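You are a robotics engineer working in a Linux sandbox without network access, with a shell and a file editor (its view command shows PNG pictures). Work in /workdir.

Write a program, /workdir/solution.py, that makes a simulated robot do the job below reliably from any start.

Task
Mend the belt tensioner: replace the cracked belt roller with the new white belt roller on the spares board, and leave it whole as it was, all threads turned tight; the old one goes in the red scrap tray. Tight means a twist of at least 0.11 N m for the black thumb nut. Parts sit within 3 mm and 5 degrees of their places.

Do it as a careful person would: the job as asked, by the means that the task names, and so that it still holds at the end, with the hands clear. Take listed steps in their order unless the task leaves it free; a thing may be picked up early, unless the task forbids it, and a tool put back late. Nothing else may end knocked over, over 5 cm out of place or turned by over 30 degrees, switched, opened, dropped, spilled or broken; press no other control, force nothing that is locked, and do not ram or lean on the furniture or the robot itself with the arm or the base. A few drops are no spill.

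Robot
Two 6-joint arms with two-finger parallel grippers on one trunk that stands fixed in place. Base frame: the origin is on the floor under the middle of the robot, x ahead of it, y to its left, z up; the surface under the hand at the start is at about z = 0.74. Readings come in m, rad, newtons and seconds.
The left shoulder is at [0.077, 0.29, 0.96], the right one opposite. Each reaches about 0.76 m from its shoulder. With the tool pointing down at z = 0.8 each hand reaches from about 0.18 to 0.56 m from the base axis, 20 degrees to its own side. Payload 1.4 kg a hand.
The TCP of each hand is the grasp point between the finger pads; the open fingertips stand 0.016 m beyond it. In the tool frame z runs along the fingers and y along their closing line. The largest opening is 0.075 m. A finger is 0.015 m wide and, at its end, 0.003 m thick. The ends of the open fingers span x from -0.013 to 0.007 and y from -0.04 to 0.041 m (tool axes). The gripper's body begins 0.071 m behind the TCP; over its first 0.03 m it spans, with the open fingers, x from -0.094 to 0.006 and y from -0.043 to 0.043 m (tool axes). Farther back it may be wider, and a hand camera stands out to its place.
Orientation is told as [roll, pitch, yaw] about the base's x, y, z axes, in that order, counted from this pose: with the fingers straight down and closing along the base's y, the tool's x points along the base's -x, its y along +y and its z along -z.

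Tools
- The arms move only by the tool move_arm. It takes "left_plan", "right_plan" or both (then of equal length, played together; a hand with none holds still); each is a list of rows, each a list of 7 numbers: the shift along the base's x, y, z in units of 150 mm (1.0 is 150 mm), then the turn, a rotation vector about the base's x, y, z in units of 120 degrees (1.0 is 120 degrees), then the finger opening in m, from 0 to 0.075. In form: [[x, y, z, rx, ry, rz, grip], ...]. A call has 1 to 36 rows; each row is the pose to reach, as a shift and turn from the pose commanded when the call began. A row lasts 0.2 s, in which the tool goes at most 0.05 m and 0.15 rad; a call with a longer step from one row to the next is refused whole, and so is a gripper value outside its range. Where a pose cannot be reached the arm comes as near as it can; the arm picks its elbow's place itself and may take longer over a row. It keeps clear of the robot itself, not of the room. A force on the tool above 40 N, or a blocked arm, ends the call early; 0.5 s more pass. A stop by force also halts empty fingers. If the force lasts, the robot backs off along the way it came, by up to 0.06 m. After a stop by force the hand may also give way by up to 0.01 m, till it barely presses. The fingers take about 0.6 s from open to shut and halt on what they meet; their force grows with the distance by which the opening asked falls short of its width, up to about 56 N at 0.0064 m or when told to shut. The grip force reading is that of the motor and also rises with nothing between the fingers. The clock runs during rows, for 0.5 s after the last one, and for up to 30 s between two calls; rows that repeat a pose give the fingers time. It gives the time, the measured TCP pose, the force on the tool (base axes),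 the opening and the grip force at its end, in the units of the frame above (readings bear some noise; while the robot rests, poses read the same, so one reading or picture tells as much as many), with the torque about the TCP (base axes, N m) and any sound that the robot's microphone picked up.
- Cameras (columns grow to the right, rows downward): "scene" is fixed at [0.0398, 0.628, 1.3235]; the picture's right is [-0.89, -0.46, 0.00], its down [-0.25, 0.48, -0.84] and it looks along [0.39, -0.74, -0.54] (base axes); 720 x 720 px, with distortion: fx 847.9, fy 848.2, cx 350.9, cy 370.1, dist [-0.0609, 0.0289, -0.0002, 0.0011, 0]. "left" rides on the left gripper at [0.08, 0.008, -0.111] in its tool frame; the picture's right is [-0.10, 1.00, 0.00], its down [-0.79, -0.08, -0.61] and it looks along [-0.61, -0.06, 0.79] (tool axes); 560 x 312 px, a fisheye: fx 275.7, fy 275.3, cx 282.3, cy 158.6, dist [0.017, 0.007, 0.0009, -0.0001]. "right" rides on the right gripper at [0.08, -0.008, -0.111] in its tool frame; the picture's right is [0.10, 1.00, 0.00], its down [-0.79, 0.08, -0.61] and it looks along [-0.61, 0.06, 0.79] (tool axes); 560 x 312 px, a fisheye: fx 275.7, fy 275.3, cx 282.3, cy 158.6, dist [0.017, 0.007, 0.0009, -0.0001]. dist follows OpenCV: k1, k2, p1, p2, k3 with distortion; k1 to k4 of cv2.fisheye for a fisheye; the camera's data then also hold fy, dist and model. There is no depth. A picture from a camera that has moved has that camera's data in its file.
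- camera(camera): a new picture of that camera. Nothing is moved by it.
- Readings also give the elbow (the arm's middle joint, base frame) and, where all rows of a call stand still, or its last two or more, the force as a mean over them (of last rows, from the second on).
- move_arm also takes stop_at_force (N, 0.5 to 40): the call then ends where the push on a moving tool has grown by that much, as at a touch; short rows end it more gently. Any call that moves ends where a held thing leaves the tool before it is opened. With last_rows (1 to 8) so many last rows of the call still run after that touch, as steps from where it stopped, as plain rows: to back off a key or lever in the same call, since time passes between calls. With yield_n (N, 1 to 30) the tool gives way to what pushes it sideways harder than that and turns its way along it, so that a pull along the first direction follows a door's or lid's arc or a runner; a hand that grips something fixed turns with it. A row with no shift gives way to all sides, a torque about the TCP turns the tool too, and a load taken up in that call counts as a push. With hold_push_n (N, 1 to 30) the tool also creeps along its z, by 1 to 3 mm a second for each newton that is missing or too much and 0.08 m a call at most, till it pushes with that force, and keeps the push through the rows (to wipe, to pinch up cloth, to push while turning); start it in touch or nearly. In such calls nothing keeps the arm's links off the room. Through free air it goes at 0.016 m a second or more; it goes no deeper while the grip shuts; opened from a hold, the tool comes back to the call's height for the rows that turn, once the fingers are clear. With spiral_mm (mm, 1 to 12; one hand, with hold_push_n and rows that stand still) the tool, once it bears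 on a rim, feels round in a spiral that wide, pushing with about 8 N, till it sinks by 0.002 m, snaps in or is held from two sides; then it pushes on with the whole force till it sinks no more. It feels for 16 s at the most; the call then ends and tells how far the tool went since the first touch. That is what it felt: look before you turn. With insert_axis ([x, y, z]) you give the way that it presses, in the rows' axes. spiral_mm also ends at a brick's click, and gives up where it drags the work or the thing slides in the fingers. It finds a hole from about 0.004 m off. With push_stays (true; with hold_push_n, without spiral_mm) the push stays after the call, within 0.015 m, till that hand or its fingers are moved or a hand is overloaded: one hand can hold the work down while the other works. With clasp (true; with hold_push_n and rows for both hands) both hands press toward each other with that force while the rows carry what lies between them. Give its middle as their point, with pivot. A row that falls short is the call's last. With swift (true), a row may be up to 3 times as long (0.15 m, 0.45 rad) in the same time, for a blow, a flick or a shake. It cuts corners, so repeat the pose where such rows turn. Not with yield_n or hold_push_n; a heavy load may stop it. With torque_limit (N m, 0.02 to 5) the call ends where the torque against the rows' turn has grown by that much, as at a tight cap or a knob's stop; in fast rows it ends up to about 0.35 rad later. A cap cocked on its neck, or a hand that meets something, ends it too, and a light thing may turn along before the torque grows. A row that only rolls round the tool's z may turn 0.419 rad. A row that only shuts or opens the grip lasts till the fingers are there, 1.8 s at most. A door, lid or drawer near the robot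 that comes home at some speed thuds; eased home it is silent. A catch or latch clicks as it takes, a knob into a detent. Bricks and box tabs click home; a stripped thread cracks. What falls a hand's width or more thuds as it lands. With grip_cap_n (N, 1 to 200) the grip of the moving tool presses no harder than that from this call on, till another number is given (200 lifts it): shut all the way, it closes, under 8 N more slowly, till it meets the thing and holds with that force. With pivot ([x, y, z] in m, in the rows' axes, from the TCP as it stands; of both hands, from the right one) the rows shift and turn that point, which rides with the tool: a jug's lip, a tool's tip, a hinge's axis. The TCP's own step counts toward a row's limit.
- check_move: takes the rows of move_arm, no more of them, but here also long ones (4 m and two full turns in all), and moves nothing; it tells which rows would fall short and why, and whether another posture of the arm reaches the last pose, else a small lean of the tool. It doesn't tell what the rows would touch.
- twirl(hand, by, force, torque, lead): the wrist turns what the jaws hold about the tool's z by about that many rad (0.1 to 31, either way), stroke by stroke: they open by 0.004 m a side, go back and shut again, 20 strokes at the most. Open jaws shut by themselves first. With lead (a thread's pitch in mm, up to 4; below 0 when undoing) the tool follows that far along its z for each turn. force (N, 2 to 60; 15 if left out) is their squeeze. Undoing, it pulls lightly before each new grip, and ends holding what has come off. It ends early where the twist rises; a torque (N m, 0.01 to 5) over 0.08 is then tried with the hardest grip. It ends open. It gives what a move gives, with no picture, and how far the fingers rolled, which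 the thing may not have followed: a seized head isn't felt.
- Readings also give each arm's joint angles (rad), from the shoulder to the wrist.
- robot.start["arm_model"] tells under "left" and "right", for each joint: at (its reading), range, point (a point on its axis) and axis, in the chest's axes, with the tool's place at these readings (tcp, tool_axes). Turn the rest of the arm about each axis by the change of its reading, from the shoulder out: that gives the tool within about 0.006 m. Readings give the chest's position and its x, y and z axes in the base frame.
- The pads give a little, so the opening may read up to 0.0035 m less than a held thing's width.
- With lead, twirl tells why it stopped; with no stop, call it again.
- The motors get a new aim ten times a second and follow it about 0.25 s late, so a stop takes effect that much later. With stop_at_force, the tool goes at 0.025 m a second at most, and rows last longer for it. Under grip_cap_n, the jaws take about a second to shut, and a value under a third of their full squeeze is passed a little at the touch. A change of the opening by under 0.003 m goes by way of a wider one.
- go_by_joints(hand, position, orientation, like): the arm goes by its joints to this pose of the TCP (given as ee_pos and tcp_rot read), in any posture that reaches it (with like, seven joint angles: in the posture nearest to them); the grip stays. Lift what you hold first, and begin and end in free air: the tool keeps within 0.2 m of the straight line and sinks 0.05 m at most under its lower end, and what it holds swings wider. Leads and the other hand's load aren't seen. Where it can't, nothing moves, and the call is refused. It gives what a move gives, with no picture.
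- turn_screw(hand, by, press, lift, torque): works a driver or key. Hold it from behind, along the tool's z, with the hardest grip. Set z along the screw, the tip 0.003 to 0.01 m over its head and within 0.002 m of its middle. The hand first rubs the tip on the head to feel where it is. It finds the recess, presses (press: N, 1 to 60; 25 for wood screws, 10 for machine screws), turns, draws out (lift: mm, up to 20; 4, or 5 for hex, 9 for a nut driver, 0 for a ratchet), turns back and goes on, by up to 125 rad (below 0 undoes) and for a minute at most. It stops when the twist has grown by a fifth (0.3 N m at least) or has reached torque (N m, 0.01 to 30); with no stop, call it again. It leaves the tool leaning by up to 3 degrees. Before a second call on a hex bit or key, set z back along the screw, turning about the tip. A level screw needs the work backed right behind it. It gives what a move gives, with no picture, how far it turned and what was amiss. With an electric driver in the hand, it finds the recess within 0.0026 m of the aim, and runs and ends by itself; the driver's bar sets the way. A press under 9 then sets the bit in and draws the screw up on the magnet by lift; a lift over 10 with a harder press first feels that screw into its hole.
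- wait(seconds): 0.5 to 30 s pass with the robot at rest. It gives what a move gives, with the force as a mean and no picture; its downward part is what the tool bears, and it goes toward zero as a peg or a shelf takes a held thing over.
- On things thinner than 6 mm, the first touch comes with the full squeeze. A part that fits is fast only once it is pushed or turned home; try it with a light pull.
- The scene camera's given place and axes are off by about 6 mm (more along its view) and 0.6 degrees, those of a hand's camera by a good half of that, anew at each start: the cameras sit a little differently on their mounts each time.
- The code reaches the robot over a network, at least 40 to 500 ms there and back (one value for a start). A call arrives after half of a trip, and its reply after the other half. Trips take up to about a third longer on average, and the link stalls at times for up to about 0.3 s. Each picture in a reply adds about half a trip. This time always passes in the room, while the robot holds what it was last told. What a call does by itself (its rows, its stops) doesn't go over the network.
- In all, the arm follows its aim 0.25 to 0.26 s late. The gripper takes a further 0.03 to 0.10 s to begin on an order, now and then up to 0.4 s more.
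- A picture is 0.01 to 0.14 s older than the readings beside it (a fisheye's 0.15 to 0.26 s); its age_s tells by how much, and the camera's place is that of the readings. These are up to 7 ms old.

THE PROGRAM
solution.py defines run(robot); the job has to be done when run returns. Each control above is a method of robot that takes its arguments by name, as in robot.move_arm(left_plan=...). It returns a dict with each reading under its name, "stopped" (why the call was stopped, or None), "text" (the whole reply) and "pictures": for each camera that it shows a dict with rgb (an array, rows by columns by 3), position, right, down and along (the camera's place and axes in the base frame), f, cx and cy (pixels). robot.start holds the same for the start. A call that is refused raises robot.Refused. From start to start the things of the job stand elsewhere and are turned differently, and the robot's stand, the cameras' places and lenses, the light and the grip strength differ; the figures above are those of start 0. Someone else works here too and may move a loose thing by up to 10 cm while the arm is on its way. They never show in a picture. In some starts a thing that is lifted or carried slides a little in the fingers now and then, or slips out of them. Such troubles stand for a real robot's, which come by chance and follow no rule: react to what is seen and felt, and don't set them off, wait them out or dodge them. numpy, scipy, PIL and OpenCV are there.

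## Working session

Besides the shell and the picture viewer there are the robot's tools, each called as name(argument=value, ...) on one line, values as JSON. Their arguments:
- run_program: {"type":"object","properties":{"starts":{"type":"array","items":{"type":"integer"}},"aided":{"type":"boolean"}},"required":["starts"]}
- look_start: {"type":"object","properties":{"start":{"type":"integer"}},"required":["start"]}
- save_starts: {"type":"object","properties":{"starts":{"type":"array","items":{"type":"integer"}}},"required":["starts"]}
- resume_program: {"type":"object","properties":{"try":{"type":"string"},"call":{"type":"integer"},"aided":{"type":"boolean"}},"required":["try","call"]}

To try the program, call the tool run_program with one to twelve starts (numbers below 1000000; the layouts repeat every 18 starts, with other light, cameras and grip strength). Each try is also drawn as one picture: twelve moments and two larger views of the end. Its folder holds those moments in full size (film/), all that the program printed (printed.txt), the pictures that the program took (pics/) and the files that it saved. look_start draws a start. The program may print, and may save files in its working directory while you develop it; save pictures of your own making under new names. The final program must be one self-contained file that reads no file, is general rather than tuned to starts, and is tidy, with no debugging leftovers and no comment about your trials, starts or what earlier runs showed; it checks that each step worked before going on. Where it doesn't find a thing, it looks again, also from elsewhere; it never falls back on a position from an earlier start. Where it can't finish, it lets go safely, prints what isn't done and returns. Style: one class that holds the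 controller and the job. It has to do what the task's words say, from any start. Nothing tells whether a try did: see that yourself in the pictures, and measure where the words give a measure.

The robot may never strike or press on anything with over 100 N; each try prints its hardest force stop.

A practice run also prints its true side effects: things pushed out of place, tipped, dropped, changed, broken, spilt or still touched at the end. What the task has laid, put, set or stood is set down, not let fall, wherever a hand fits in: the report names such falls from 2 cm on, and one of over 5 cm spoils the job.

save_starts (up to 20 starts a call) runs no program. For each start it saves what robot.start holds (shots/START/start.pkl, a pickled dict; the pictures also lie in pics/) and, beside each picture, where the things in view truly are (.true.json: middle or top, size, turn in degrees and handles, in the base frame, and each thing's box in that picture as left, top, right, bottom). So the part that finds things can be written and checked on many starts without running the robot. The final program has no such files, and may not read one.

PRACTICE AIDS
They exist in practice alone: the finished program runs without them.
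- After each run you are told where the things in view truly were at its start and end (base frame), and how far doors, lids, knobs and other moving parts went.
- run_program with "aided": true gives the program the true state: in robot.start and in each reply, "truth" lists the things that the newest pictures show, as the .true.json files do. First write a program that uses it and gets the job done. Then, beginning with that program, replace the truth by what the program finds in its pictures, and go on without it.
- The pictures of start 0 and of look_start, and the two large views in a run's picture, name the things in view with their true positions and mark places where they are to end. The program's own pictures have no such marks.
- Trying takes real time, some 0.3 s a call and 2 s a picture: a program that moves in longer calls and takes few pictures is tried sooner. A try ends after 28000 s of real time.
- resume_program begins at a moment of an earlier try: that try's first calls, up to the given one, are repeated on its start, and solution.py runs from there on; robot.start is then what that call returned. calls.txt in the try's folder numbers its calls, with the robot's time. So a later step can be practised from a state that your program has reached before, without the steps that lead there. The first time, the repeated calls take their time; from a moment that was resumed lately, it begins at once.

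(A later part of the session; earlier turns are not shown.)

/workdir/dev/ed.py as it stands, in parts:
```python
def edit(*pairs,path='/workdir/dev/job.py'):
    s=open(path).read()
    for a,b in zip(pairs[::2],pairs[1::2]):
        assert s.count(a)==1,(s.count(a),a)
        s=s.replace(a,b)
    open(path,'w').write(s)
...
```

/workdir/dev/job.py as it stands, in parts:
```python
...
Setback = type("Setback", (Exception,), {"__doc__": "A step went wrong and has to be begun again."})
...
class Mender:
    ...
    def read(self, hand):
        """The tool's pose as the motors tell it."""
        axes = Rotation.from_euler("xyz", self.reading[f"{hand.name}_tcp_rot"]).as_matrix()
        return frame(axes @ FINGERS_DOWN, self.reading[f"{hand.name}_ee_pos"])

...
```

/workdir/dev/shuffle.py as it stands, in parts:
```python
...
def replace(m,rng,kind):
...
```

```bash
cd /workdir; sed -n 330,760p solution.py
```

```text
                           blind=np.zeros(rgb.shape[:2], bool))


def project(view, points):
    """The pixels at which a fisheye view shows these points."""
    points = carry(inv(view.pose), points)
    off_axis = norm(points[..., :2], axis=-1, keepdims=True) + 1e-12
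    angle = np.arctan2(off_axis, points[..., 2:])
    angle = angle * np.polyval([*view.lens[::-1], 1], angle * angle)
    return points[..., :2] * angle / off_axis * view.focal + view.centre


def sample(image, pixels, outside=0):
    return cv2.remap(image, pixels.astype(np.float32), None, cv2.INTER_LINEAR,
                     borderValue=(outside,) * 3)


def covered(view, hulls, border=3):
    """The pixels covered by the convex hulls of these sets of points."""
    mask = np.zeros(view.blind.shape, np.uint8)
    for points in hulls:
        pixels = np.round(project(view, points)).astype(np.int32)
        cv2.fillConvexPoly(mask, cv2.convexHull(pixels), 1)
    return cv2.dilate(mask, np.ones((2 * border + 1,) * 2, np.uint8)) > 0


def hulls_of(solids, pose):
    return [carry(pose, np.vstack([outline(s)[0] + z * UP for z in (s.bottom, s.top)])) for s in solids]


def altered(view, **changes):
    return SimpleNamespace(**{**vars(view), **changes})


def blinded(view, hulls, border=3):
    """The view with whatever lies within these hulls left out."""
    return altered(view, blind=view.blind | covered(view, hulls, border))


def tints(rgb):
    """Colours without their brightness: log(r / g) and log(b / g)."""
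    return np.log((rgb[..., ::2] + 8) / (rgb[..., 1:2] + 8))


def likeness(view, colour, shade=0.0):
    """How well each pixel matches the colour, from 0 to 1, if it may lie in so much shade."""
    brightness = np.log((view.rgb[..., 1] + 8) / (view.table[1] + 8))
    off = np.dstack([tints(view.rgb) - tints(view.table), brightness]) - colour[0]
    off[..., 2] -= off[..., 2].clip(-shade, 0)
    off /= colour[1]
    return np.exp(-0.5 * (off ** 2).sum(2)).astype(np.float32)


def share_of(view, part, pose):
    """The share of a part's outline that has the part's colour."""
    inside = covered(view, hulls_of(part.solids[1:2], pose), 0) & ~view.blind
    return np.mean(likeness(view, part.colour, SHADE)[inside] > 0.1) if inside.any() else 0


def mapped(view, image, z):
    """The image laid on the map at this height, and the cells that the view shows."""
    pixels = project(view, np.dstack([MAP, np.full(MAP_X.shape, z)]))
    return sample(image, pixels), sample(view.blind.astype(np.float32), pixels, 1) < 0.01


def bare_cells(view, table, shade=0.0):
    """The map's cells that the view shows as bare table, and all that it shows."""
    like, shown = mapped(view, likeness(view, TABLE_COLOUR, shade), table)
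    return shown & (like > 0.1), shown


def candidates(view, thing, table, count=6):
    """Upright poses amid open ground at which the view shows the thing's colour and shape."""
    patch = thing.patch
    like, shown = mapped(view, likeness(view, thing.colour), table + patch.top)
    like = np.where(shown, np.minimum(2 * like, 1), 0.25).astype(np.float32)
    size = int((np.hypot(patch.half_x, patch.half_y) + 0.016) / CELL)
    grid = np.dstack(np.mgrid[-size:size + 1, -size:size + 1]) * CELL
    headings = np.arange(-180, 0, 9) * DEG if thing.headings else [0]
    scores = []
    for heading in headings:
        distance = distance_beside(patch, grid @ turn(heading * UP)[:2, :2])
        inside, around = distance < 0, (distance > 0.005) & (distance < 0.016)
        scores.append(cv2.filter2D(like, -1, inside / inside.sum() - around / around.sum()))
    ground = np.max([likeness(view, colour) for colour in (TABLE_COLOUR, WOOD, SCARLET)], axis=0)
    ground, shown = mapped(view, ground, table)
    ground, shown = (cv2.blur(cells.astype(np.float32), (3 * size,) * 2)
                     for cells in (shown & (ground > 0.1), shown))
    best = np.max(scores, 0) * (ground > 0.25 * shown)
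    peaks = np.argwhere((best == maximum_filter(best, size)) & (best > 0.15))
    return [frame(turn(headings[np.argmax([s[i, j] for s in scores])] * UP), [*MAP[i, j], table])
            for i, j in sorted(peaks, key=lambda peak: -best[tuple(peak)])[:count]]


def edges_in_view(view, edges_from, pose):
    """The model's edge points that the view shows, with their pixels and picture normals."""
    edges = edges_from(carry(inv(pose), view.pose[:3, 3]))
    pixels, along, outward = (project(view, carry(pose, edges[:, :3] + 1e-4 * step))
                              for step in (0, edges[:, 3:6], edges[:, 6:9]))
    normals = (along - pixels)[:, ::-1] * [1, -1]
    normals *= np.sign((normals * (outward - pixels)).sum(1, keepdims=True))
    normals /= norm(normals, axis=1, keepdims=True) + 1e-12
    limit = np.array(view.blind.shape[::-1]) - 4
    column, row = np.round(pixels).clip(0, limit).astype(int).T
    shown = (pixels > 3).all(1) & (pixels < limit).all(1) & ~view.blind[row, column]
    return edges[shown], pixels[shown], normals[shown]


def contrast(slopes, cues):
    """How strongly colour slopes, taken outward across edges, speak for the edges' cues."""
    return np.where(cues.any(-1), -(slopes * cues).sum(-1), 0.5 * norm(slopes, axis=-1))


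def slide_onto(view, edges_from, pose, reach):
    """The pose, slid across the picture by up to so many pixels to where its edges show best."""
    edges, pixels, normals = edges_in_view(view, edges_from, pose)
    if not len(edges):
        return pose
    smooth = cv2.GaussianBlur(view.rgb, (0, 0), 1.5)
    across, down = (np.pad(np.gradient(smooth, axis=axis) * ~view.blind[..., None],
                           [(reach, reach), (reach, reach), (0, 0)]) for axis in (1, 0))
    score = 0
    for edge, (column, row), normal in zip(edges, np.round(pixels).astype(int), normals):
        window = np.s_[row:row + 2 * reach + 1, column:column + 2 * reach + 1]
        slopes = across[window] * normal[0] + down[window] * normal[1]
        score = score + edge[12] * contrast(slopes, edge[9:12]).clip(-2, 5)
    shift = np.array(np.unravel_index(score.argmax(), score.shape))[::-1] - reach
    middle = carry(pose, edges[:, :3].mean(0))
    sideways = np.linalg.svd([middle - view.pose[:3, 3]])[2][1:]
    rates = (project(view, middle + 0.001 * sideways) - project(view, middle)) / 0.001
    return frame(origin=np.linalg.solve(rates.T, shift) @ sideways) @ pose


def fit(view, edges_from, pose, spread, prior=None, about=ORIGIN, reaches=(8, 6, 4, 3, 2.5, 2.5)):
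    """Fit a model's edges to the view, holding it to the prior pose within the spread.

    Gives the pose, the share of the edges that was found, their number and the
    information that they hold about the pose.
    """
    prior = pose if prior is None else prior
    stiffness = 1 / np.square(spread)
    for reach in reaches:
        edges, pixels, normals = edges_in_view(view, edges_from, pose)
        if len(edges) < 12:
            return SimpleNamespace(pose=pose, quality=0.0, count=0, information=np.diag(stiffness))
        steps = np.arange(-reach - 3, reach + 3.01, 0.5)
        lines = pixels[:, None] + steps[:, None] * normals[:, None]
        lines = lines.clip(1, np.array(view.blind.shape[::-1]) - 2)
        profiles = sum(sample(view.rgb, lines + side * normals[:, None, ::-1] * [1, -1])
                       for side in (-1, 0, 1)) / 3
        strength = contrast(2 * gaussian_filter1d(profiles, 1.4, axis=1, order=1), edges[:, None, 9:12])
        peaks = (strength == maximum_filter(strength, (1, 3))) & (np.abs(steps) <= reach)
        scores = np.where(peaks, strength * np.exp(-0.5 * (steps / reach) ** 2), 0)
        rows, best = np.arange(len(edges)), scores.argmax(1).clip(1, len(steps) - 2)
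        before, peak, after = (strength[rows, best + k] for k in (-1, 0, 1))
        offsets = steps[best] + (0.25 * (before - after)
                                 / np.minimum(before - 2 * peak + after, -1e-6)).clip(-0.5, 0.5)
        found = ((scores[rows, best] - 1) / 4).clip(0, 1)

        def misses(trial):
            return ((project(view, carry(trial, edges[:, :3])) - pixels) * normals).sum(1) - offsets

        for scale, power in ((0.5, 1), (0.22, 1), (0.22, 2), (0.22, 2)):
            miss = misses(pose)
            rates = np.array([misses(moved(pose, 1e-4 * e, about)) - miss for e in np.eye(6)]) / 1e-4
            weighted = rates * found * edges[:, 12] / (1 + (miss / (reach * scale)) ** 2) ** power
            information = weighted @ rates.T + np.diag(stiffness)
            pull = weighted @ miss + gap(pose, prior, about) * stiffness
            pose = moved(pose, -np.linalg.solve(information, pull), about)
    quality = np.average((np.abs(misses(pose)) < 1) & (found > 0.2), weights=edges[:, 12])
    return SimpleNamespace(pose=pose, quality=quality, count=len(edges), information=information)


def fit_thing(view, thing, pose, spread, slide=0):
    """Fit a thing that is expected at the pose, first sliding it by up to so many pixels."""
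    edges_from = partial(solid_edges, thing.solids)
    start = slide_onto(view, edges_from, pose, slide) if slide else pose
    return fit(view, edges_from, start, spread, pose, thing.patch.top * UP)


def spread_of(sideways, height, tilt, spin=0.2):
    return np.array([sideways, sideways, height, tilt, tilt, spin])

# ---------------------------------------------------------------- the controller and the job


class Mender:
    def __init__(self, robot):
        self.robot, self.reading = robot, robot.start
        self.hands = [self.make_hand("left", 1, np.s_[4:22]), self.make_hand("right", -1, np.s_[22:40])]
        # The tensioner's place and heading, followed by the errors of the two arms.
        self.estimate = np.r_[0, 0, TABLE_Z, 0, np.zeros(36)]
        self.doubt = np.diag(np.r_[0, 0, 0.005, 0, ARM_SPREAD, ARM_SPREAD] ** 2)
        self.heading_known = False
        self.stack = {}    # the heights of the parts on the post
        self.places = {}   # the poses of all other things
        self.bare = np.zeros(MAP_X.shape, bool)
        self.clearance = np.ones(MAP_X.shape)   # from whatever else stands on the table
        self.tight = False

    def make_hand(self, name, side, terms):
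        model = self.reading["arm_model"][name]
        chest = frame(np.transpose(self.reading["chest axes"]), self.reading["chest position"])
        axes = np.array(model["axis"])[JOINTS] @ chest[:3, :3].T
        tool_axes = Rotation.from_matrix(np.transpose(model["tool_axes"])).as_matrix()
        chain = SimpleNamespace(axes=axes / norm(axes, axis=1, keepdims=True),
                                points=carry(chest, model["point"])[JOINTS],
                                zero=np.array(model["at"])[JOINTS],
                                tool=chest @ frame(tool_axes, model["tcp"]))
        hand = SimpleNamespace(name=name, side=side, terms=terms, chain=chain,
                               limits=np.array(model["range"])[JOINTS], opening=FULLY_OPEN,
                               mount=None, tint=None, held=None, grip=None, parked=False, balked=[])
        hand.command = hand.last_fix = self.read(hand)
        return hand

    # ------------------------------------------------------------ where things are

    def read(self, hand):
        """The tool's pose as the motors tell it."""
        axes = Rotation.from_euler("xyz", self.reading[f"{hand.name}_tcp_rot"]).as_matrix()
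        return frame(axes @ FINGERS_DOWN, self.reading[f"{hand.name}_ee_pos"])

    def joints(self, hand):
        return np.array(self.reading[f"{hand.name}_joint angles"])[JOINTS]

    def width(self, hand):
        return self.reading[f"{hand.name}_gripper_width"]

    def twist(self, hand):
        return self.reading[f"{hand.name}_torque"][2]

    def correction(self, hand, joints, change=0):
        """What takes the pose that is read at these joint angles to the true one."""
        offset, scale, rest = (self.estimate + change)[hand.terms].reshape(3, 6)
        true = forward(hand.chain, joints + offset + scale * (joints - hand.chain.zero))[0]
        return moved(true, rest) @ inv(forward(hand.chain, joints)[0])

    def tool(self, hand):
        return self.correction(hand, self.joints(hand)) @ self.read(hand)

    def solve(self, hand, goal):
        """The joint readings at which the tool is truly at the goal, and by how much it misses."""
        offset, scale, _ = self.estimate[hand.terms].reshape(3, 6)
        zero = hand.chain.zero
        joints, miss = backward(hand.chain, goal, zero)
        return zero + (joints - offset - zero) / (1 + scale), miss

    def aim(self, hand, goal):
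        return inv(self.correction(hand, self.solve(hand, goal)[0])) @ goal

    @property
    def table(self):
        return self.estimate[2]

    def tensioner(self, change=0):
        x, y, z, heading = (self.estimate + change)[:4]
        return frame(turn(heading * UP), [x, y, z])

    def on_post(self, height):
        return self.tensioner() @ frame(origin=[POST_X, 0, height])

    def pose_of(self, thing):
        return self.on_post(self.stack[thing]) if thing in self.stack else self.places[thing]

    def held_height(self, hand):
        """How high above the table the held part's underside is."""
        return (self.tool(hand) @ hand.grip)[2, 3] - self.table

    def holds(self, hand, part):
        return -0.005 < self.width(hand) - HOLDS[part].width < 0.003

    def obstacles(self):
        """Every known solid on the table, with the pose of the thing that it belongs to."""
        things = {TENSIONER: self.tensioner(), **self.places}
        return [(solid, pose) for thing, pose in things.items()
                for solid in (TRAY_WALLS if thing is TRAY else thing.solids) if solid.top > solid.bottom]

    def room(self):
        """How far each cell of the map is from the known things."""
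        cells = np.dstack([MAP, np.zeros(MAP_X.shape)])
        return np.min([distance_beside(solid, carry(inv(place), cells))
                       for solid, place in self.obstacles()], axis=0)

    def in_tray(self, part):
        if part not in self.places or TRAY not in self.places:
            return False
        middle = carry(inv(self.places[TRAY]) @ self.places[part], part.patch.top / 2 * UP)
        return distance_beside(TRAY.patch, middle) < -0.01

    # ------------------------------------------------------------ moving

    def play(self, hand, poses, opening=None, **options):
        """Command the arm through these poses. Tells whether it was stopped on the way."""
        hand.opening = hand.opening if opening is None else opening
        for first in range(0, len(poses), 36):
            batch = poses[first:first + 36]
            rows = [[*(gap(pose, hand.command) / ROW_UNITS).tolist(), hand.opening] for pose in batch]
            self.reading = self.robot.move_arm(**{f"{hand.name}_plan": rows}, **options)
            stopped = self.reading["stopped"] or "out of reach" in self.reading["text"]
            hand.command = self.read(hand) if stopped else batch[-1]
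            if stopped:
                return True
        return False

    def check_hold(self, hand):
        if hand.held and not self.holds(hand, hand.held):
            raise Setback(f"the {hand.held.name} slipped out of the fingers")

    def move(self, hand, goals, opening=None, pace=0.03, lag=ORIGIN, rest=3, **options):
        """Take the tool through these true poses and let it come to rest."""
        poses = [hand.command]
        for goal in goals:
            poses += line(poses[-1], frame(origin=lag) @ self.aim(hand, goal), pace)
        stopped = self.play(hand, poses[1:] + poses[-1:] * rest, opening, **options)
        self.check_hold(hand)
        if stopped and not options:
            hand.balked.append(goals[-1])
            raise Setback(f"the {hand.name} arm was stopped")
        return stopped

    def lag(self, hand):
        return hand.command[:3, 3] - self.read(hand)[:3, 3]

    def glide(self, hand, goal):
        """Go slowly over the goal and down to it, making up for how far the soft arm trails its command."""
        over = raised(goal, max(0, self.tool(hand)[2, 3] - goal[2, 3]))
        self.move(hand, [over, goal], pace=0.006, lag=self.lag(hand))

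    def travel(self, hand, goal, opening=None):
        """Go to the goal above everything on the table, with the other arm out of the way."""
        for other in self.hands:
            if other is not hand:
                self.park(other)
        self.cross(hand, goal, opening)

    def cross(self, hand, goal, opening=None):
        hand.parked = False
        start, end = (raised(pose, max(0, self.table + TRAVEL_HEIGHT - pose[2, 3]))
                      for pose in (self.tool(hand), goal))
        # Halfway between the joint angles, so that the wrist turns the way that is open to it.
        halfway = forward(hand.chain, (self.joints(hand) + self.solve(hand, goal)[0]) / 2)[0]
        halfway[:3, 3] = (start[:3, 3] + end[:3, 3]) / 2
        self.move(hand, [start, halfway, end, goal], opening)
        if norm(self.lag(hand)) > 0.008 and self.strain(hand, goal) < np.inf:
            hand.command = self.read(hand)

    def hover(self, goal):
        """A pose drawn back from the goal along the fingers, from which the camera sees it well."""
        above = raised(goal, 0.03)
        return above @ frame(origin=max(0, self.table + TRAVEL_HEIGHT - above[2, 3]) / above[2, 2] * UP)

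    def station(self, hand, x, y, height, lean, heading):
        return frame(hand_axes(lean, hand.side * heading), [x, hand.side * y, self.table + height])

    def park(self, hand):
        if not hand.parked:
            self.cross(hand, self.station(hand, *PARKING))
            hand.parked = True

    def press(self, hand, rows, force, **options):
        """Push down with this force, or pull up if it is negative, and then ease off."""
        way = -np.sign(force)
        options.update(insert_axis=[0, 0, way], hold_push_n=abs(force))
        if not self.play(hand, [hand.command] * rows, **options):
            # The push leaves the command beyond what was told; a stop sets it to the reading.
            easing = [raised(hand.command, -way * 0.001 * k) for k in range(1, 7)]
            self.play(hand, easing, stop_at_force=0.5)
            hand.command = self.read(hand)
        self.check_hold(hand)

    def clamp(self, hand, part, force=None):
        """Shut the fingers on the part, which centres it between them, and note how it sits."""
        seen, middle = inv(self.tool(hand)) @ self.pose_of(part), HOLDS[part].height * UP
        axes = hand_axes(np.arctan2(-seen[0, 2], -seen[2, 2]), 0).T
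        hand.grip = frame(axes, carry(seen, middle) * [1, 0, 1] - axes @ middle)
        self.play(hand, [hand.command], 0.0, grip_cap_n=force or HOLDS[part].force)
        if not self.holds(hand, part):
            self.play(hand, [hand.command] * 3)
        if not self.holds(hand, part):
            self.release(hand, part)
            raise Setback(f"the fingers missed the {part.name}")

    def release(self, hand, part):
        hand.held = None
        self.play(hand, [hand.command], HOLDS[part].opening)

    # ------------------------------------------------------------ planning

    def facing(self, hand, pose, swing):
        """A round part's pose, spun so that it heads away from the arm's base by the swing."""
        x, y = pose[:2, 3] - hand.chain.points[0, :2]
        return frame(swivel(UP, pose[:3, 2]) @ turn((np.arctan2(y, x) + swing) * UP), pose[:3, 3])

    def strain(self, hand, goal):
        """How awkward a pose is for the arm; infinite if it is out of reach."""
        joints, miss = self.solve(hand, goal)
        links = np.diff(forward(hand.chain, joints)[2][1:4], axis=0)
        stretch = norm(links.sum(0)) / norm(links, axis=1).sum()
        room = min((joints - hand.limits[:, 0]).min(), (hand.limits[:, 1] - joints).min())
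        if miss > 0.001 or stretch > 0.975 or room < 0.08:
            return np.inf
        read, _, points = forward(hand.chain, joints)
        stand = min((carry(read, hand_points(FULLY_OPEN))[:, ::2] - STAND).max(1).min(),
                    points[3, 0] - STAND[0] - 0.02)
        balked = sum(np.exp(-norm(gap(goal, pose) / np.repeat([0.04, 0.3], 3))) for pose in hand.balked)
        return (np.exp((stretch - 0.94) / 0.025) + 2 * np.exp(-room / 0.15) + 2 * np.exp(-stand / 0.012)
                + 0.2 * joints[-1] ** 2 + 10 * balked)

    def crowding(self, part, pose, tool):
        """How near a hand round the part comes to other things; infinite if it would touch them."""
        points = hand_points(HOLDS[part].opening)
        margins = 0.08 * norm(points - GRASP_POINT, axis=1) - 0.004
        points, middle = carry(tool, points), carry(pose, part.patch.top / 2 * UP)
        gaps = [(points[:, 2] - min(pose[2, 3], middle[2] - 0.005) - margins).min()]
        for solid, place in self.obstacles():
            local = carry(inv(place), np.vstack([points, middle]))
            beside = distance_beside(solid, local)
            if beside[-1] > 0 and place[2, 3] + solid.top > pose[2, 3]:
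                over = np.maximum(local[:-1, 2] - solid.top, 0)
                gaps.append((np.hypot(np.maximum(beside[:-1], 0), over) - margins.clip(0.002)).min())
        if min(gaps) < 0:
            return np.inf
        cells = ((points[:, :2] - MAP[0, 0]) / CELL).astype(int).clip(0, np.subtract(MAP_X.shape, 1))
        gaps.append((self.clearance[tuple(cells.T)] + 0.4 * (points[:, 2] - self.table)).min())
        return 2 * np.exp(-gaps[0] / 0.004) + 4 * np.exp(-min(gaps[1:]) / 0.01)

    def cost(self, hand, part, pose, grip, swing):
        """The cost of having the part in this grip at this pose, with the hand swung so far."""
        pose = self.facing(hand, pose, swing)
        tool = pose @ inv(grip)
        cost = self.crowding(part, pose, tool)
```

```bash
cd /workdir; sed -n 760,1310p solution.py
```

```text
        cost = self.crowding(part, pose, tool)
        for height in (0, 0.04):
            if cost < np.inf:
                cost += self.strain(hand, raised(tool, height)) / 2
        return cost + ((np.pi - slant(tool) - 10 * DEG) / (25 * DEG)) ** 2

    def best_swing(self, hand, part, pose, grip):
        return min((self.cost(hand, part, pose, grip, swing), swing) for swing in SWINGS[::2])

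    def plan_carry(self, part, goal):
        """The hand, grip and swing with which to pick the part up so that it can be put at the goal."""
        plans = []
        for hand in self.hands:
            for grip in (grip_on(part, lean) for lean in LEANS):
                cost, swing = self.best_swing(hand, part, self.pose_of(part), grip)
                if cost < np.inf:
                    plans.append((cost + self.best_swing(hand, part, goal, grip)[0], hand, grip, swing))
        cost, *plan = min(plans, key=lambda plan: plan[0], default=[np.inf])
        return plan if cost < np.inf else None

    def plan_strokes(self, hands, grips):
        """The hand, the grip and the range of swings with which to turn the nut on the post."""
        plans = []
        for hand in hands:
            for grip in grips:
                costs = [self.cost(hand, NUT, self.on_post(NUT_SEAT), grip, swing) for swing in SWINGS]
                plans += [(np.mean(costs[first:first + span + 1]) + 30 / span, hand, grip,
                           SWINGS[first], SWINGS[first + span])
                          for span in range(3, 14) for first in range(len(SWINGS) - span)]
        cost, *plan = min(plans, key=lambda plan: plan[0])
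        if cost == np.inf:
            raise Setback("no hand can turn the thumb nut where it is")
        return plan

    def free_spot(self, hand, part, grip):
        """A bare place on the table that this hand reaches, and if possible the other one too."""
        room = np.minimum(self.room(), distance_transform_edt(self.bare) * CELL)
        costs = (norm(MAP - self.on_post(0)[:2, 3], axis=2) / 0.1 + 8 * np.exp(-room / 0.03))[::10, ::10]
        costs[room[::10, ::10] < 0.035] = np.inf
        spots = []
        for index in np.argsort(costs, axis=None)[:40]:
            spot = frame(origin=[*MAP[::10, ::10].reshape(-1, 2)[index], self.table])
            cost = costs.flat[index] + self.best_swing(hand, part, spot, grip)[0]
            others = [self.cost(other, part, spot, grip_on(part, 20 * DEG), 0) for other in self.hands]
            spots.append((cost + min(max(others), 3) / 2, spot))
        cost, spot = min(spots, key=lambda spot: spot[0])
        if cost == np.inf:
            raise Setback(f"there is no room to put the {part.name} down")
        return spot

    # ------------------------------------------------------------ seeing

    def shoot(self, hand):
        view = make_view(self.robot.camera(camera=hand.name)["pictures"][hand.name])
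        view.hand, view.joints, view.read = hand, self.joints(hand), self.read(hand)
        view.opening, view.pose = self.width(hand), inv(view.read) @ view.pose
        return view

    def calibrate(self, hand, views):
        """Find from the open fingers how the camera sits on the hand, and how it tints the table."""
        edges = finger_edges(hand.side)
        sights = [fit(view, lambda eye: edges, np.eye(4), np.repeat([0.003, 0.004], 3),
                      reaches=(12, 8, 5, 3, 2.5)) for view in views]
        steps = [gap(sight.pose, np.eye(4)) for sight in sights if sight.quality > 0.7]
        if not steps:
            raise Setback(f"the {hand.name} camera does not show its fingers")
        hand.mount = inv(moved(np.eye(4), np.median(steps, axis=0))) @ views[0].pose
        maps = [mapped(view, view.rgb, self.table) for view in map(self.placed, views)]
        hand.tint = np.median(np.vstack([tints(rgb[shown & WORK_AREA]) for rgb, shown in maps]), axis=0)

    def placed(self, shot):
        """The shot as a view from its true place, with the hand left out."""
        tool = self.correction(shot.hand, shot.joints) @ shot.read
        view = altered(shot, pose=tool @ shot.hand.mount, tool=tool)
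        return blinded(view, [carry(tool, points) for points in (*finger_corners(view.opening), BODY)])

    def develop(self, shot):
        """The placed view, with a note of the colour that the table has in it."""
        view = self.placed(shot)
        rgb, shown = mapped(view, view.rgb, self.table)
        off = norm(tints(rgb[shown]) - shot.hand.tint, axis=1)
        return altered(view, table=np.median(rgb[shown][off < off.min() + 0.05], axis=0))

    def unobstructed(self, view, thing, pose):
        """The view without the held part and without whatever stands before a thing at this pose."""
        hand, hulls = view.hand, []
        if hand.held:
            hulls += hulls_of(hand.held.solids, view.tool @ hand.grip)
        middle = carry(pose, thing.patch.top * UP)
        for solid, place in self.obstacles():
            foot = carry(inv(place), middle)
            eye = carry(inv(place), view.pose[:3, 3])
            nearer = distance_beside(solid, eye) < norm((eye - foot)[:2]) - 0.01
            if thing is not TENSIONER and thing not in self.stack and nearer \
                    and distance_beside(solid, foot) > 0.005 and solid.top > 0.01 \
                    and place is not self.places.get(thing):
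                hulls += hulls_of([solid], place)
        return blinded(view, hulls)

    def sight_tensioner(self, view, slide):
        view = self.unobstructed(view, TENSIONER, self.tensioner())
        return fit_thing(view, TENSIONER, self.tensioner(), spread_of(0.02, 0.02, 0.1), slide)

    def fix(self, shot, slide):
        """Refine the arm's errors and the tensioner's place from a shot. Tells whether it was seen."""
        hand, view = shot.hand, self.placed(shot)
        sight = self.sight_tensioner(view, slide)
        if sight.quality < 0.6 or sight.count < 60:
            return False
        read = inv(self.correction(hand, shot.joints)) @ sight.pose

        def miss(change):
            return gap(self.correction(hand, shot.joints, change) @ read, self.tensioner(change),
                       PLATE.top * UP)

        step = gap(shot.read, hand.last_fix)
        way = min(1, norm(step[:3]) / 0.1 + norm(step[3:]))
        drift = np.zeros(40)
        drift[[0, 1, 3]] = np.square([0.0002, 0.0002, 0.002])
        drift[hand.terms][12:] = np.repeat([0.0005, 0.001], 3) ** 2 * (1 + 9 * way)
        ray = np.r_[sight.pose[:3, 3] - view.pose[:3, 3], ORIGIN]
        noise = (inv(sight.information) * (2 + ((1 - sight.quality) / 0.05) ** 2)
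                 + np.diag(np.repeat([0.0002, 0.002], 3) ** 2) + np.outer(ray, ray) * 0.004 ** 2)
        misses = miss(0)
        rates = np.transpose([miss(1e-5 * unit) - misses for unit in np.eye(40)]) / 1e-5
        for shove in (0, 1):
            drift[[0, 1, 3]] += shove * np.square([0.03, 0.03, 0.3])
            doubt = self.doubt + np.diag(drift)
            weight = inv(rates @ doubt @ rates.T + noise)
            if misses @ weight @ misses < 40 and (not shove or sight.quality > 0.7 and sight.count > 90):
                gain = doubt @ rates.T @ weight
                change = -gain @ misses
                self.estimate += change - gain @ (miss(change) - misses - rates @ change)
                self.doubt, hand.last_fix = doubt - gain @ rates @ doubt, shot.read
                return True
        return False

    def look(self, hand):
        """A new view, after following the held part and the tensioner in it."""
        shot = self.shoot(hand)
        if hand.held:
            self.follow_grip(self.placed(shot), hand.held)
        fixed = self.fix(shot, 10)
        return altered(self.develop(shot), fixed=fixed)

    def look_at_post(self, hand):
        view = self.look(hand)
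        if not view.fixed:
            raise Setback("the tensioner is not where it was")
        return view

    def follow_grip(self, view, part):
        """Find how the held part sits now; it can slide between the pads and pivot about them."""
        hand = view.hand
        sight = fit_thing(altered(view, pose=hand.mount), part, hand.grip,
                          np.array([0.002, 0.0005, 0.001, 0.02, 0.1, 0.02]), 10)
        if sight.quality > 0.5:
            hand.grip = sight.pose

    def sight_loose(self, view, thing, pose, slide):
        """Fit a thing that lies about. One that is nearly level stands flat."""
        view = self.unobstructed(view, thing, pose)
        spread = spread_of(0.02, 0.005, 0.3) if thing in HOLDS else spread_of(0.02, 0.001, 0.02)
        sight = fit_thing(view, thing, pose, spread, slide)
        if slant(sight.pose) < 9 * DEG:
            level = frame(swivel(sight.pose[:3, 2], UP) @ sight.pose[:3, :3], sight.pose[:3, 3])
            sight = fit_thing(view, thing, level, spread_of(0.01, 0.002, 0.002))
        return sight

    def sight_on_post(self, view, part, heights):
        """The best fit of a part on the post, begun at these heights, and the height that it gives."""
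        def sight_at(height):
            return fit_thing(view, part, self.on_post(height), spread_of(0.0005, 0.004, 0.01))

        sight = max(map(sight_at, heights), key=lambda sight: sight.quality)
        sight = sight_at(sight.pose[2, 3] - self.table)
        return sight, sight.pose[2, 3] - self.table

    def locate(self, view, thing, slide=0):
        """Find a thing anew, near where it is thought to be."""
        if thing in self.stack:
            if not view.fixed:
                raise Setback("the tensioner is not where it was")
            if thing is not NUT:
                return
            sight, self.stack[NUT] = self.sight_on_post(view, NUT, [self.stack[NUT]])
        else:
            sight = self.sight_loose(view, thing, self.places[thing], slide)
            self.places[thing] = sight.pose
        if sight.quality < 0.55:
            raise Setback(f"the {thing.name} is not where it was")

    def sightings(self, view, thing):
        """The good fits of a thing anywhere in the view."""
        spins = (0, np.pi / thing.headings) if thing.headings else (0,)
        for pose in candidates(view, thing, self.table):
            for start in (pose @ frame(turn(spin * UP)) for spin in spins):
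                if thing is TENSIONER:
                    sight = fit_thing(view, thing, start, spread_of(0.02, 0.02, 0.1), 12)
                else:
                    sight = self.sight_loose(view, thing, start, 8)
                if sight.quality > 0.65 and sight.count > 24 and slant(sight.pose) < 38 * DEG:
                    yield sight

    def best_sighting(self, views, thing, tolerance):
        """The place at which the views agree best that the thing is, if at least two of them do."""
        sightings = [(number, sight) for number, view in enumerate(views)
                     for sight in self.sightings(view, thing)]
        best, most = None, 0
        for seen_in, sight in sightings:
            votes = {}
            for number, other in sightings:
                step = gap(other.pose, sight.pose)
                if norm(step[:3]) < tolerance and np.cos(thing.headings * step[5]) > 0.8:
                    vote = other.quality ** 4 * min(1, other.count / 48)
                    votes[number] = max(votes.get(number, 0), vote)
            score = sum(votes.values()) + sight.quality - norm(gap(views[seen_in].pose, sight.pose)[:3])
            if len(votes) > 1 and score > most:
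                best, most = sight.pose, score
        return best

    def survey(self, attempt):
        """Look over the whole table with both hands, from new places each time, and find everything."""
        shots, nudge = [], turn(attempt * 140 * DEG * UP) @ [0.03 if attempt else 0, 0, 0]
        for hand in self.hands:
            for x, y, *rest in LOOKOUTS:
                self.travel(hand, self.station(hand, x + nudge[0], y + nudge[1], *rest), FULLY_OPEN)
                shots.append(self.shoot(hand))
            if hand.mount is None:
                self.calibrate(hand, shots[-len(LOOKOUTS):])
        self.places, self.stack = {}, {}
        pose = self.best_sighting([self.develop(shot) for shot in shots], TENSIONER, 0.04)
        if pose is None:
            raise Setback("the tensioner was not found")
        heading = np.arctan2(pose[1, 0], pose[0, 0])
        if self.heading_known and np.cos(heading - self.estimate[3]) < 0:
            heading += np.pi
        self.estimate[[0, 1, 3]] = *pose[:2, 3], heading
        self.doubt[[0, 1, 3], [0, 1, 3]] += np.square([0.05, 0.05, 0.3])
        for shot in shots:
            self.fix(shot, 25)
        views = [self.develop(shot) for shot in shots]
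        bare, shown = np.sum([bare_cells(view, self.table) for view in views], axis=0)
        self.bare = bare > 0.4 * shown
        views = [blinded(view, hulls_of(TENSIONER.solids[2:], self.tensioner())) for view in views]
        self.inspect_post()
        for thing in (TRAY, BOARD, NEW_ROLLER, OLD_ROLLER, NUT):
            pose = None if thing in self.stack else self.best_sighting(views, thing, 0.03)
            if pose is not None:
                self.places[thing] = pose
        clutter = ~self.bare & (self.room() > 0.03) & (MAP_X > self.estimate[0])
        clutter = binary_opening(clutter, iterations=5)
        self.clearance = (distance_transform_edt(~clutter) - distance_transform_edt(clutter)) * CELL

    def view_post(self):
        """Go to look at the post from close by."""
        pose = self.on_post(0.075)
        grips = [frame(origin=0.04 * UP) @ grip_on(NUT, lean) for lean in LEANS]
        _, hand, grip = min(((self.cost(hand, NUT, pose, grip, 0), hand, grip)
                             for hand in self.hands for grip in grips), key=lambda plan: plan[0])
        self.travel(hand, self.facing(hand, pose, 0) @ inv(grip), FULLY_OPEN)
        return self.look_at_post(hand)

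    def inspect_post(self):
        """Find which parts are on the post, and how high they sit."""
        view = self.view_post()
        if not self.heading_known:
            browns = [share_of(view, OLD_ROLLER, self.tensioner() @ frame(origin=[x, 0, ROLLER_SEAT]))
                      for x in (POST_X, -POST_X)]
            self.heading_known = True
            if browns[1] > browns[0]:
                self.estimate[3] += np.pi
                view = self.view_post()
        self.stack = {}
        nut, height = self.sight_on_post(view, NUT, np.linspace(NUT_SEAT, STUD_TOP, 3))
        if nut.quality > 0.65:
            self.stack[NUT] = height
            view = blinded(view, hulls_of(NUT.solids, nut.pose), 1)
        spool, height = max((self.sight_on_post(view, roller, np.linspace(ROLLER_SEAT, NUT_SEAT, 4))
                             for roller in ROLLERS), key=lambda found: found[0].quality)
        if spool.quality > 0.48:
            roller = max(ROLLERS, key=lambda roller: share_of(view, roller, spool.pose))
            self.stack[roller] = ROLLER_SEAT if height < ROLLER_SEAT + 0.003 or NUT in self.stack else height

    # ------------------------------------------------------------ handling

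    def approach(self, hand, part, grip, swing):
        """Bring the open fingers down round the part, looking at it on the way."""
        def around(height):
            return self.facing(hand, self.pose_of(part), swing) @ frame(origin=height * UP) @ inv(grip)

        self.travel(hand, self.hover(around(0)), HOLDS[part].opening)
        self.locate(self.look(hand), part, 30)
        for height in (0.03, 0.018, 0):
            self.glide(hand, around(height))
            before = self.pose_of(part)
            self.locate(self.look(hand), part)
            if norm(gap(self.pose_of(part), before)[:2]) > 0.006:
                raise Setback(f"the {part.name} has moved")

    def lift(self, hand, part):
        """Draw the part in the fingers straight up, clear of whatever it stood on."""
        hand.held, axis = part, (self.tool(hand) @ hand.grip)[:3, 2]
        rise = STUD_TOP + 0.012 - self.held_height(hand) if part in self.stack else 0.02
        self.stack.pop(part, None)
        self.places.pop(part, None)
        self.glide(hand, frame(origin=rise * axis) @ self.tool(hand))
        self.look(hand)

    def pick(self, part, hand, grip, swing):
        self.approach(hand, part, grip, swing)
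        self.clamp(hand, part)
        self.lift(hand, part)

    def fetch(self, part, goal):
        """Pick the part up with a hand that can take it to the goal, by way of the table if need be."""
        for _ in range(2):
            plan = self.plan_carry(part, goal)
            if plan:
                self.pick(part, *plan)
                return plan[0]
            plan = self.plan_carry(part, self.pose_of(part))
            if not plan:
                break
            self.pick(part, *plan)
            self.set_aside(plan[0])
        raise Setback(f"the {part.name} is out of reach")

    def carrying(self, hand, pose, swing):
        """The tool's pose that has the held part at this pose."""
        return self.facing(hand, pose, swing) @ inv(hand.grip)

    def swing_for(self, hand, pose):
        cost, swing = self.best_swing(hand, hand.held, pose, hand.grip)
        if cost == np.inf:
            raise Setback(f"the {hand.held.name} cannot be put down as it is held")
        return swing

    def withdraw(self, hand):
        self.move(hand, [raised(self.tool(hand), 0.035)], pace=0.01)

    def put_down(self, hand, spot, swing):
        """Lower the held part till it stands at the spot, let go and see it there."""
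        part = hand.held
        self.glide(hand, self.carrying(hand, raised(spot, 0.02), swing))
        self.look(hand)
        self.glide(hand, self.carrying(hand, raised(spot, 0.005), swing))
        self.press(hand, 6, 3)
        if abs(self.held_height(hand) + self.table - spot[2, 3]) > 0.008:
            raise Setback(f"the {part.name} does not stand where it is put")
        self.places[part] = frame(origin=[*(self.tool(hand) @ hand.grip)[:2, 3], spot[2, 3]])
        self.release(hand, part)
        self.withdraw(hand)
        self.locate(self.look(hand), part, 10)

    def set_aside(self, hand):
        """Stand the held part on a place that is seen to be bare."""
        for _ in range(4):
            spot = self.free_spot(hand, hand.held, hand.grip)
            swing = self.swing_for(hand, spot)
            self.travel(hand, self.hover(self.carrying(hand, spot, swing)))
            view = self.look(hand)
            bare, shown = bare_cells(self.unobstructed(view, hand.held, spot), self.table, SHADE)
            near = shown & (norm(MAP - spot[:2, 3], axis=2) < 0.03)
            if (near & ~bare).sum() < 0.2 * near.sum() + 1:
                self.put_down(hand, spot, swing)
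                return
            self.bare &= ~near
        raise Setback(f"there is no room to put the {hand.held.name} down")

    def slip_over_stud(self, hand, swing, rim):
        """Lower the held part over the stud until its hole has passed the rim at this height."""
        def over_stud(height):
            return self.carrying(hand, self.on_post(STUD_TOP + height), swing)

        self.travel(hand, over_stud(0.035))
        for width in (3, 3, 4, 4, 5, 6):
            for height in (0.02, 0.01, 0.003):
                self.look_at_post(hand)
                self.glide(hand, over_stud(height))
            self.look_at_post(hand)
            for rows, options in ((10, {}), (3, {"spiral_mm": width})):
                if norm(gap(self.tool(hand) @ hand.grip, self.on_post(0))[:2]) > width / 1000:
                    break
                self.press(hand, rows, 4, **options)
                self.look_at_post(hand)
                if self.held_height(hand) < rim - 0.0017:
                    return
            self.move(hand, [raised(self.tool(hand), STUD_TOP + 0.035 - self.held_height(hand))], pace=0.006)
        raise Setback(f"the {hand.held.name} does not go onto the post")

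    def stroke(self, hand, grip, start, end, rise=0, **options):
        """Swing the hand round the nut, following its thread."""
        swings = np.linspace(start, end, int(abs(end - start) / (6.5 * DEG)) + 2)[1:]
        if hand.opening == 0:
            heights = self.stack[NUT] + (swings - start) / (2 * np.pi) * PITCH
        else:
            heights = np.full(len(swings), self.stack[NUT])
        self.stack[NUT] = max(heights[-1], NUT_SEAT)
        return self.move(hand, [self.facing(hand, self.on_post(height + rise), swing) @ inv(grip)
                                for height, swing in zip(heights, swings)], **options)

    def regrip(self, hand, grip, start, end, force=None):
        """Let go of the nut, swing back, see how high it is and grip it again."""
        self.release(hand, NUT)
        self.stroke(hand, grip, start, end)
        self.locate(self.look(hand), NUT)
        self.clamp(hand, NUT, force)

    # ------------------------------------------------------------ the job

    def remove_nut(self):
        hand, grip, first, last = self.plan_strokes(self.hands, [grip_on(NUT, lean) for lean in LEANS])
        self.approach(hand, NUT, grip, first)
        self.clamp(hand, NUT, LOOSENING_GRIP)
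        self.tight = False
        turns_left = (THREAD_LENGTH - max(self.stack[NUT] - NUT_SEAT, 0)) / PITCH
        while turns_left > -3:
            self.stroke(hand, grip, first, last, rest=0)
            turns_left -= (last - first) / (2 * np.pi)
            if turns_left < 0 and self.comes_off(hand):
                self.lift(hand, NUT)
                self.set_aside(hand)
                return
            self.regrip(hand, grip, last, first)
        raise Setback("the thumb nut does not come off")

    def comes_off(self, hand):
        """Pull lightly at the nut and see whether it rises above its thread."""
        self.press(hand, 8, -3)
        view = self.placed(self.shoot(hand))
        self.follow_grip(view, NUT)
        base = self.sight_tensioner(view, 10)
        nut = inv(base.pose if base.quality > 0.6 else self.tensioner()) @ view.tool @ hand.grip
        return nut[2, 3] > NUT_SEAT + THREAD_LENGTH + 0.0018

    def scrap_old_roller(self):
        def floor():
            return frame(origin=carry(self.places[TRAY], TRAY_FLOOR * UP))

        hand = self.fetch(OLD_ROLLER, floor())
        swing = self.swing_for(hand, floor())
        self.travel(hand, self.hover(self.carrying(hand, floor(), swing)))
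        self.locate(self.look(hand), TRAY, 35)
        self.put_down(hand, floor(), swing)
        if not self.in_tray(OLD_ROLLER):
            raise Setback("the cracked roller is not in the tray")

    def fit_new_roller(self):
        seat = self.on_post(ROLLER_SEAT)
        hand = self.fetch(NEW_ROLLER, seat)
        self.slip_over_stud(hand, self.swing_for(hand, seat), NUT_SEAT)
        for force in (6, 8, 10):
            if self.held_height(hand) > ROLLER_SEAT + 0.004:
                self.press(hand, 12, force)
        self.release(hand, NEW_ROLLER)
        self.withdraw(hand)
        self.inspect_post()
        if self.stack.get(NEW_ROLLER) != ROLLER_SEAT:
            raise Setback("the white roller is not on its seat")

    def start_nut(self):
        """Put the nut on the stud and turn it into its thread."""
        hand = self.fetch(NUT, self.on_post(NUT_SEAT))
        _, grip, last, first = self.plan_strokes([hand], [hand.grip])
        self.slip_over_stud(hand, first, STUD_TOP)
        self.stack[NUT] = self.held_height(hand)
        self.stroke(hand, hand.grip, first, last, rise=-0.003, rest=0)
        self.release(hand, NUT)
        self.withdraw(hand)
        self.inspect_post()
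        if NUT not in self.stack:
            raise Setback("the thumb nut is not on the stud")

    def screw_nut_down(self):
        hand, grip, last, first = self.plan_strokes(self.hands, [grip_on(NUT, lean) for lean in LEANS])
        self.approach(hand, NUT, grip, first)
        self.clamp(hand, NUT)
        for _ in range(int(10 * 2 * np.pi / (first - last))):
            rise = -0.002 if self.stack[NUT] > NUT_SEAT + THREAD_LENGTH - PITCH else 0
            stopped = self.stroke(hand, grip, first, last, rise, rest=0, torque_limit=SEATING_TWIST)
            now = self.swing_of(hand, grip)
            self.regrip(hand, grip, now, first)
            if stopped and self.stack[NUT] < NUT_SEAT + 0.001 and self.tighten(hand, grip, first, last):
                self.release(hand, NUT)
                self.withdraw(hand)
                self.tight = True
                return
        raise Setback("the thumb nut does not come tight")

    def swing_of(self, hand, grip):
        return gap(self.tool(hand) @ grip, self.facing(hand, self.on_post(0), 0))[5]

    def tighten(self, hand, grip, first, last):
        """Turn the seated nut on in small steps until it is tight. Tells whether it got so far."""
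        self.stroke(hand, grip, first, first - 3 * DEG, rest=0)
        swings = np.arange(first - 3 * DEG, last, -4 * DEG)
        for start, end in zip(swings, swings[1:]):
            self.stroke(hand, grip, start, end, rest=0)
            if self.twist(hand) > TIGHT_TWIST:
                self.stroke(hand, grip, end, end - 4 * DEG, rest=0)
                return True
        self.regrip(hand, grip, swings[-1], first)
        return False

    def undone(self):
        """What is still to be done, in the order of the work."""
        fitted = self.stack.get(NEW_ROLLER) == ROLLER_SEAT
        steps = [(NUT in self.stack and not fitted, self.remove_nut, "take the thumb nut off"),
                 (not self.in_tray(OLD_ROLLER), self.scrap_old_roller, "put the cracked roller in the tray"),
                 (not fitted, self.fit_new_roller, "fit the white roller"),
                 (NUT not in self.stack, self.start_nut, "put the thumb nut back"),
                 (not self.tight, self.screw_nut_down, "turn the thumb nut tight")]
        return [(step, words) for needed, step, words in steps if needed]

    def let_go(self):
        """Leave both hands open and empty, setting down whatever they still hold."""
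        for hand in self.hands:
            if hand.held and self.holds(hand, hand.held):
                self.set_aside(hand)
            hand.held = None
            if hand.opening == 0:
                self.play(hand, [hand.command], self.width(hand) + 0.016)

    def work(self):
        """Survey the table and do what is left, until a survey shows that nothing is."""
        for attempt in range(ATTEMPTS):
            try:
                self.let_go()
                self.survey(attempt)
                if not self.undone():
                    break
                while self.undone():
                    for thing in (TRAY, *HOLDS):
                        if thing not in self.places and thing not in self.stack:
                            raise Setback(f"the {thing.name} was not found")
                    self.undone()[0][0]()
            except (Setback, self.robot.Refused) as trouble:
                print(f"Setback: {trouble}.")
        try:
            self.let_go()
            for hand in self.hands:
                self.park(hand)
        except (Setback, self.robot.Refused) as trouble:
            print(f"The hands are not clear: {trouble}.")
        for _, words in self.undone():
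            print(f"Not done: {words}.")


def run(robot):
    Mender(robot).work()
```

```bash
cd /workdir; python3 - <<'E'
p='dev/job.py'
s=open(p).read()
for a,b in (("        if sight.quality < 0.55:\n            raise Setback(f\"the {thing.name} is not","        if sight.quality < 0.45:\n            raise Setback(f\"the {thing.name} is not"),
            ("if sight.quality < 0.6 or sight.count < 60:","if sight.quality < 0.55 or sight.count < 60:")):
    assert s.count(a)==1,a
    s=s.replace(a,b)
open(p,'w').write(s)
E
cp dev/job.py dev/job_v24.py; cp dev/job.py solution.py; diff dev/job_v22.py solution.py; python3 -m pyflakes solution.py 2>&1 | head; python3 -c "import ast;ast.parse(open('solution.py').read())"; awk 'length>110' solution.py | wc -l; grep -n "open(\|import \|print(" solution.py
python3 -c "
print([(n,n%18) for n in (360202,564071,139891,810032,48939,954034,254557,719985,444247,644247,72083,489293)])"
```

```text
867c867
<         if sight.quality < 0.6 or sight.count < 60:
---
>         if sight.quality < 0.55 or sight.count < 60:
949c949
<         if sight.quality < 0.55:
---
>         if sight.quality < 0.45:
python3.13: No module named pyflakes
0
10:from collections import namedtuple
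11:from functools import lru_cache, partial
12:from types import SimpleNamespace
14:import cv2
15:import numpy as np
16:from numpy.linalg import inv, norm
17:from scipy.ndimage import binary_opening, distance_transform_edt, gaussian_filter1d, maximum_filter
18:from scipy.spatial.transform import Rotation
1298:                print(f"Setback: {trouble}.")
1304:            print(f"The hands are not clear: {trouble}.")
1306:            print(f"Not done: {words}.")
[(360202, 4), (564071, 5), (139891, 13), (810032, 14), (48939, 15), (954034, 16), (254557, 1), (719985, 3), (444247, 7), (644247, 9), (72083, 11), (489293, 17)]
```

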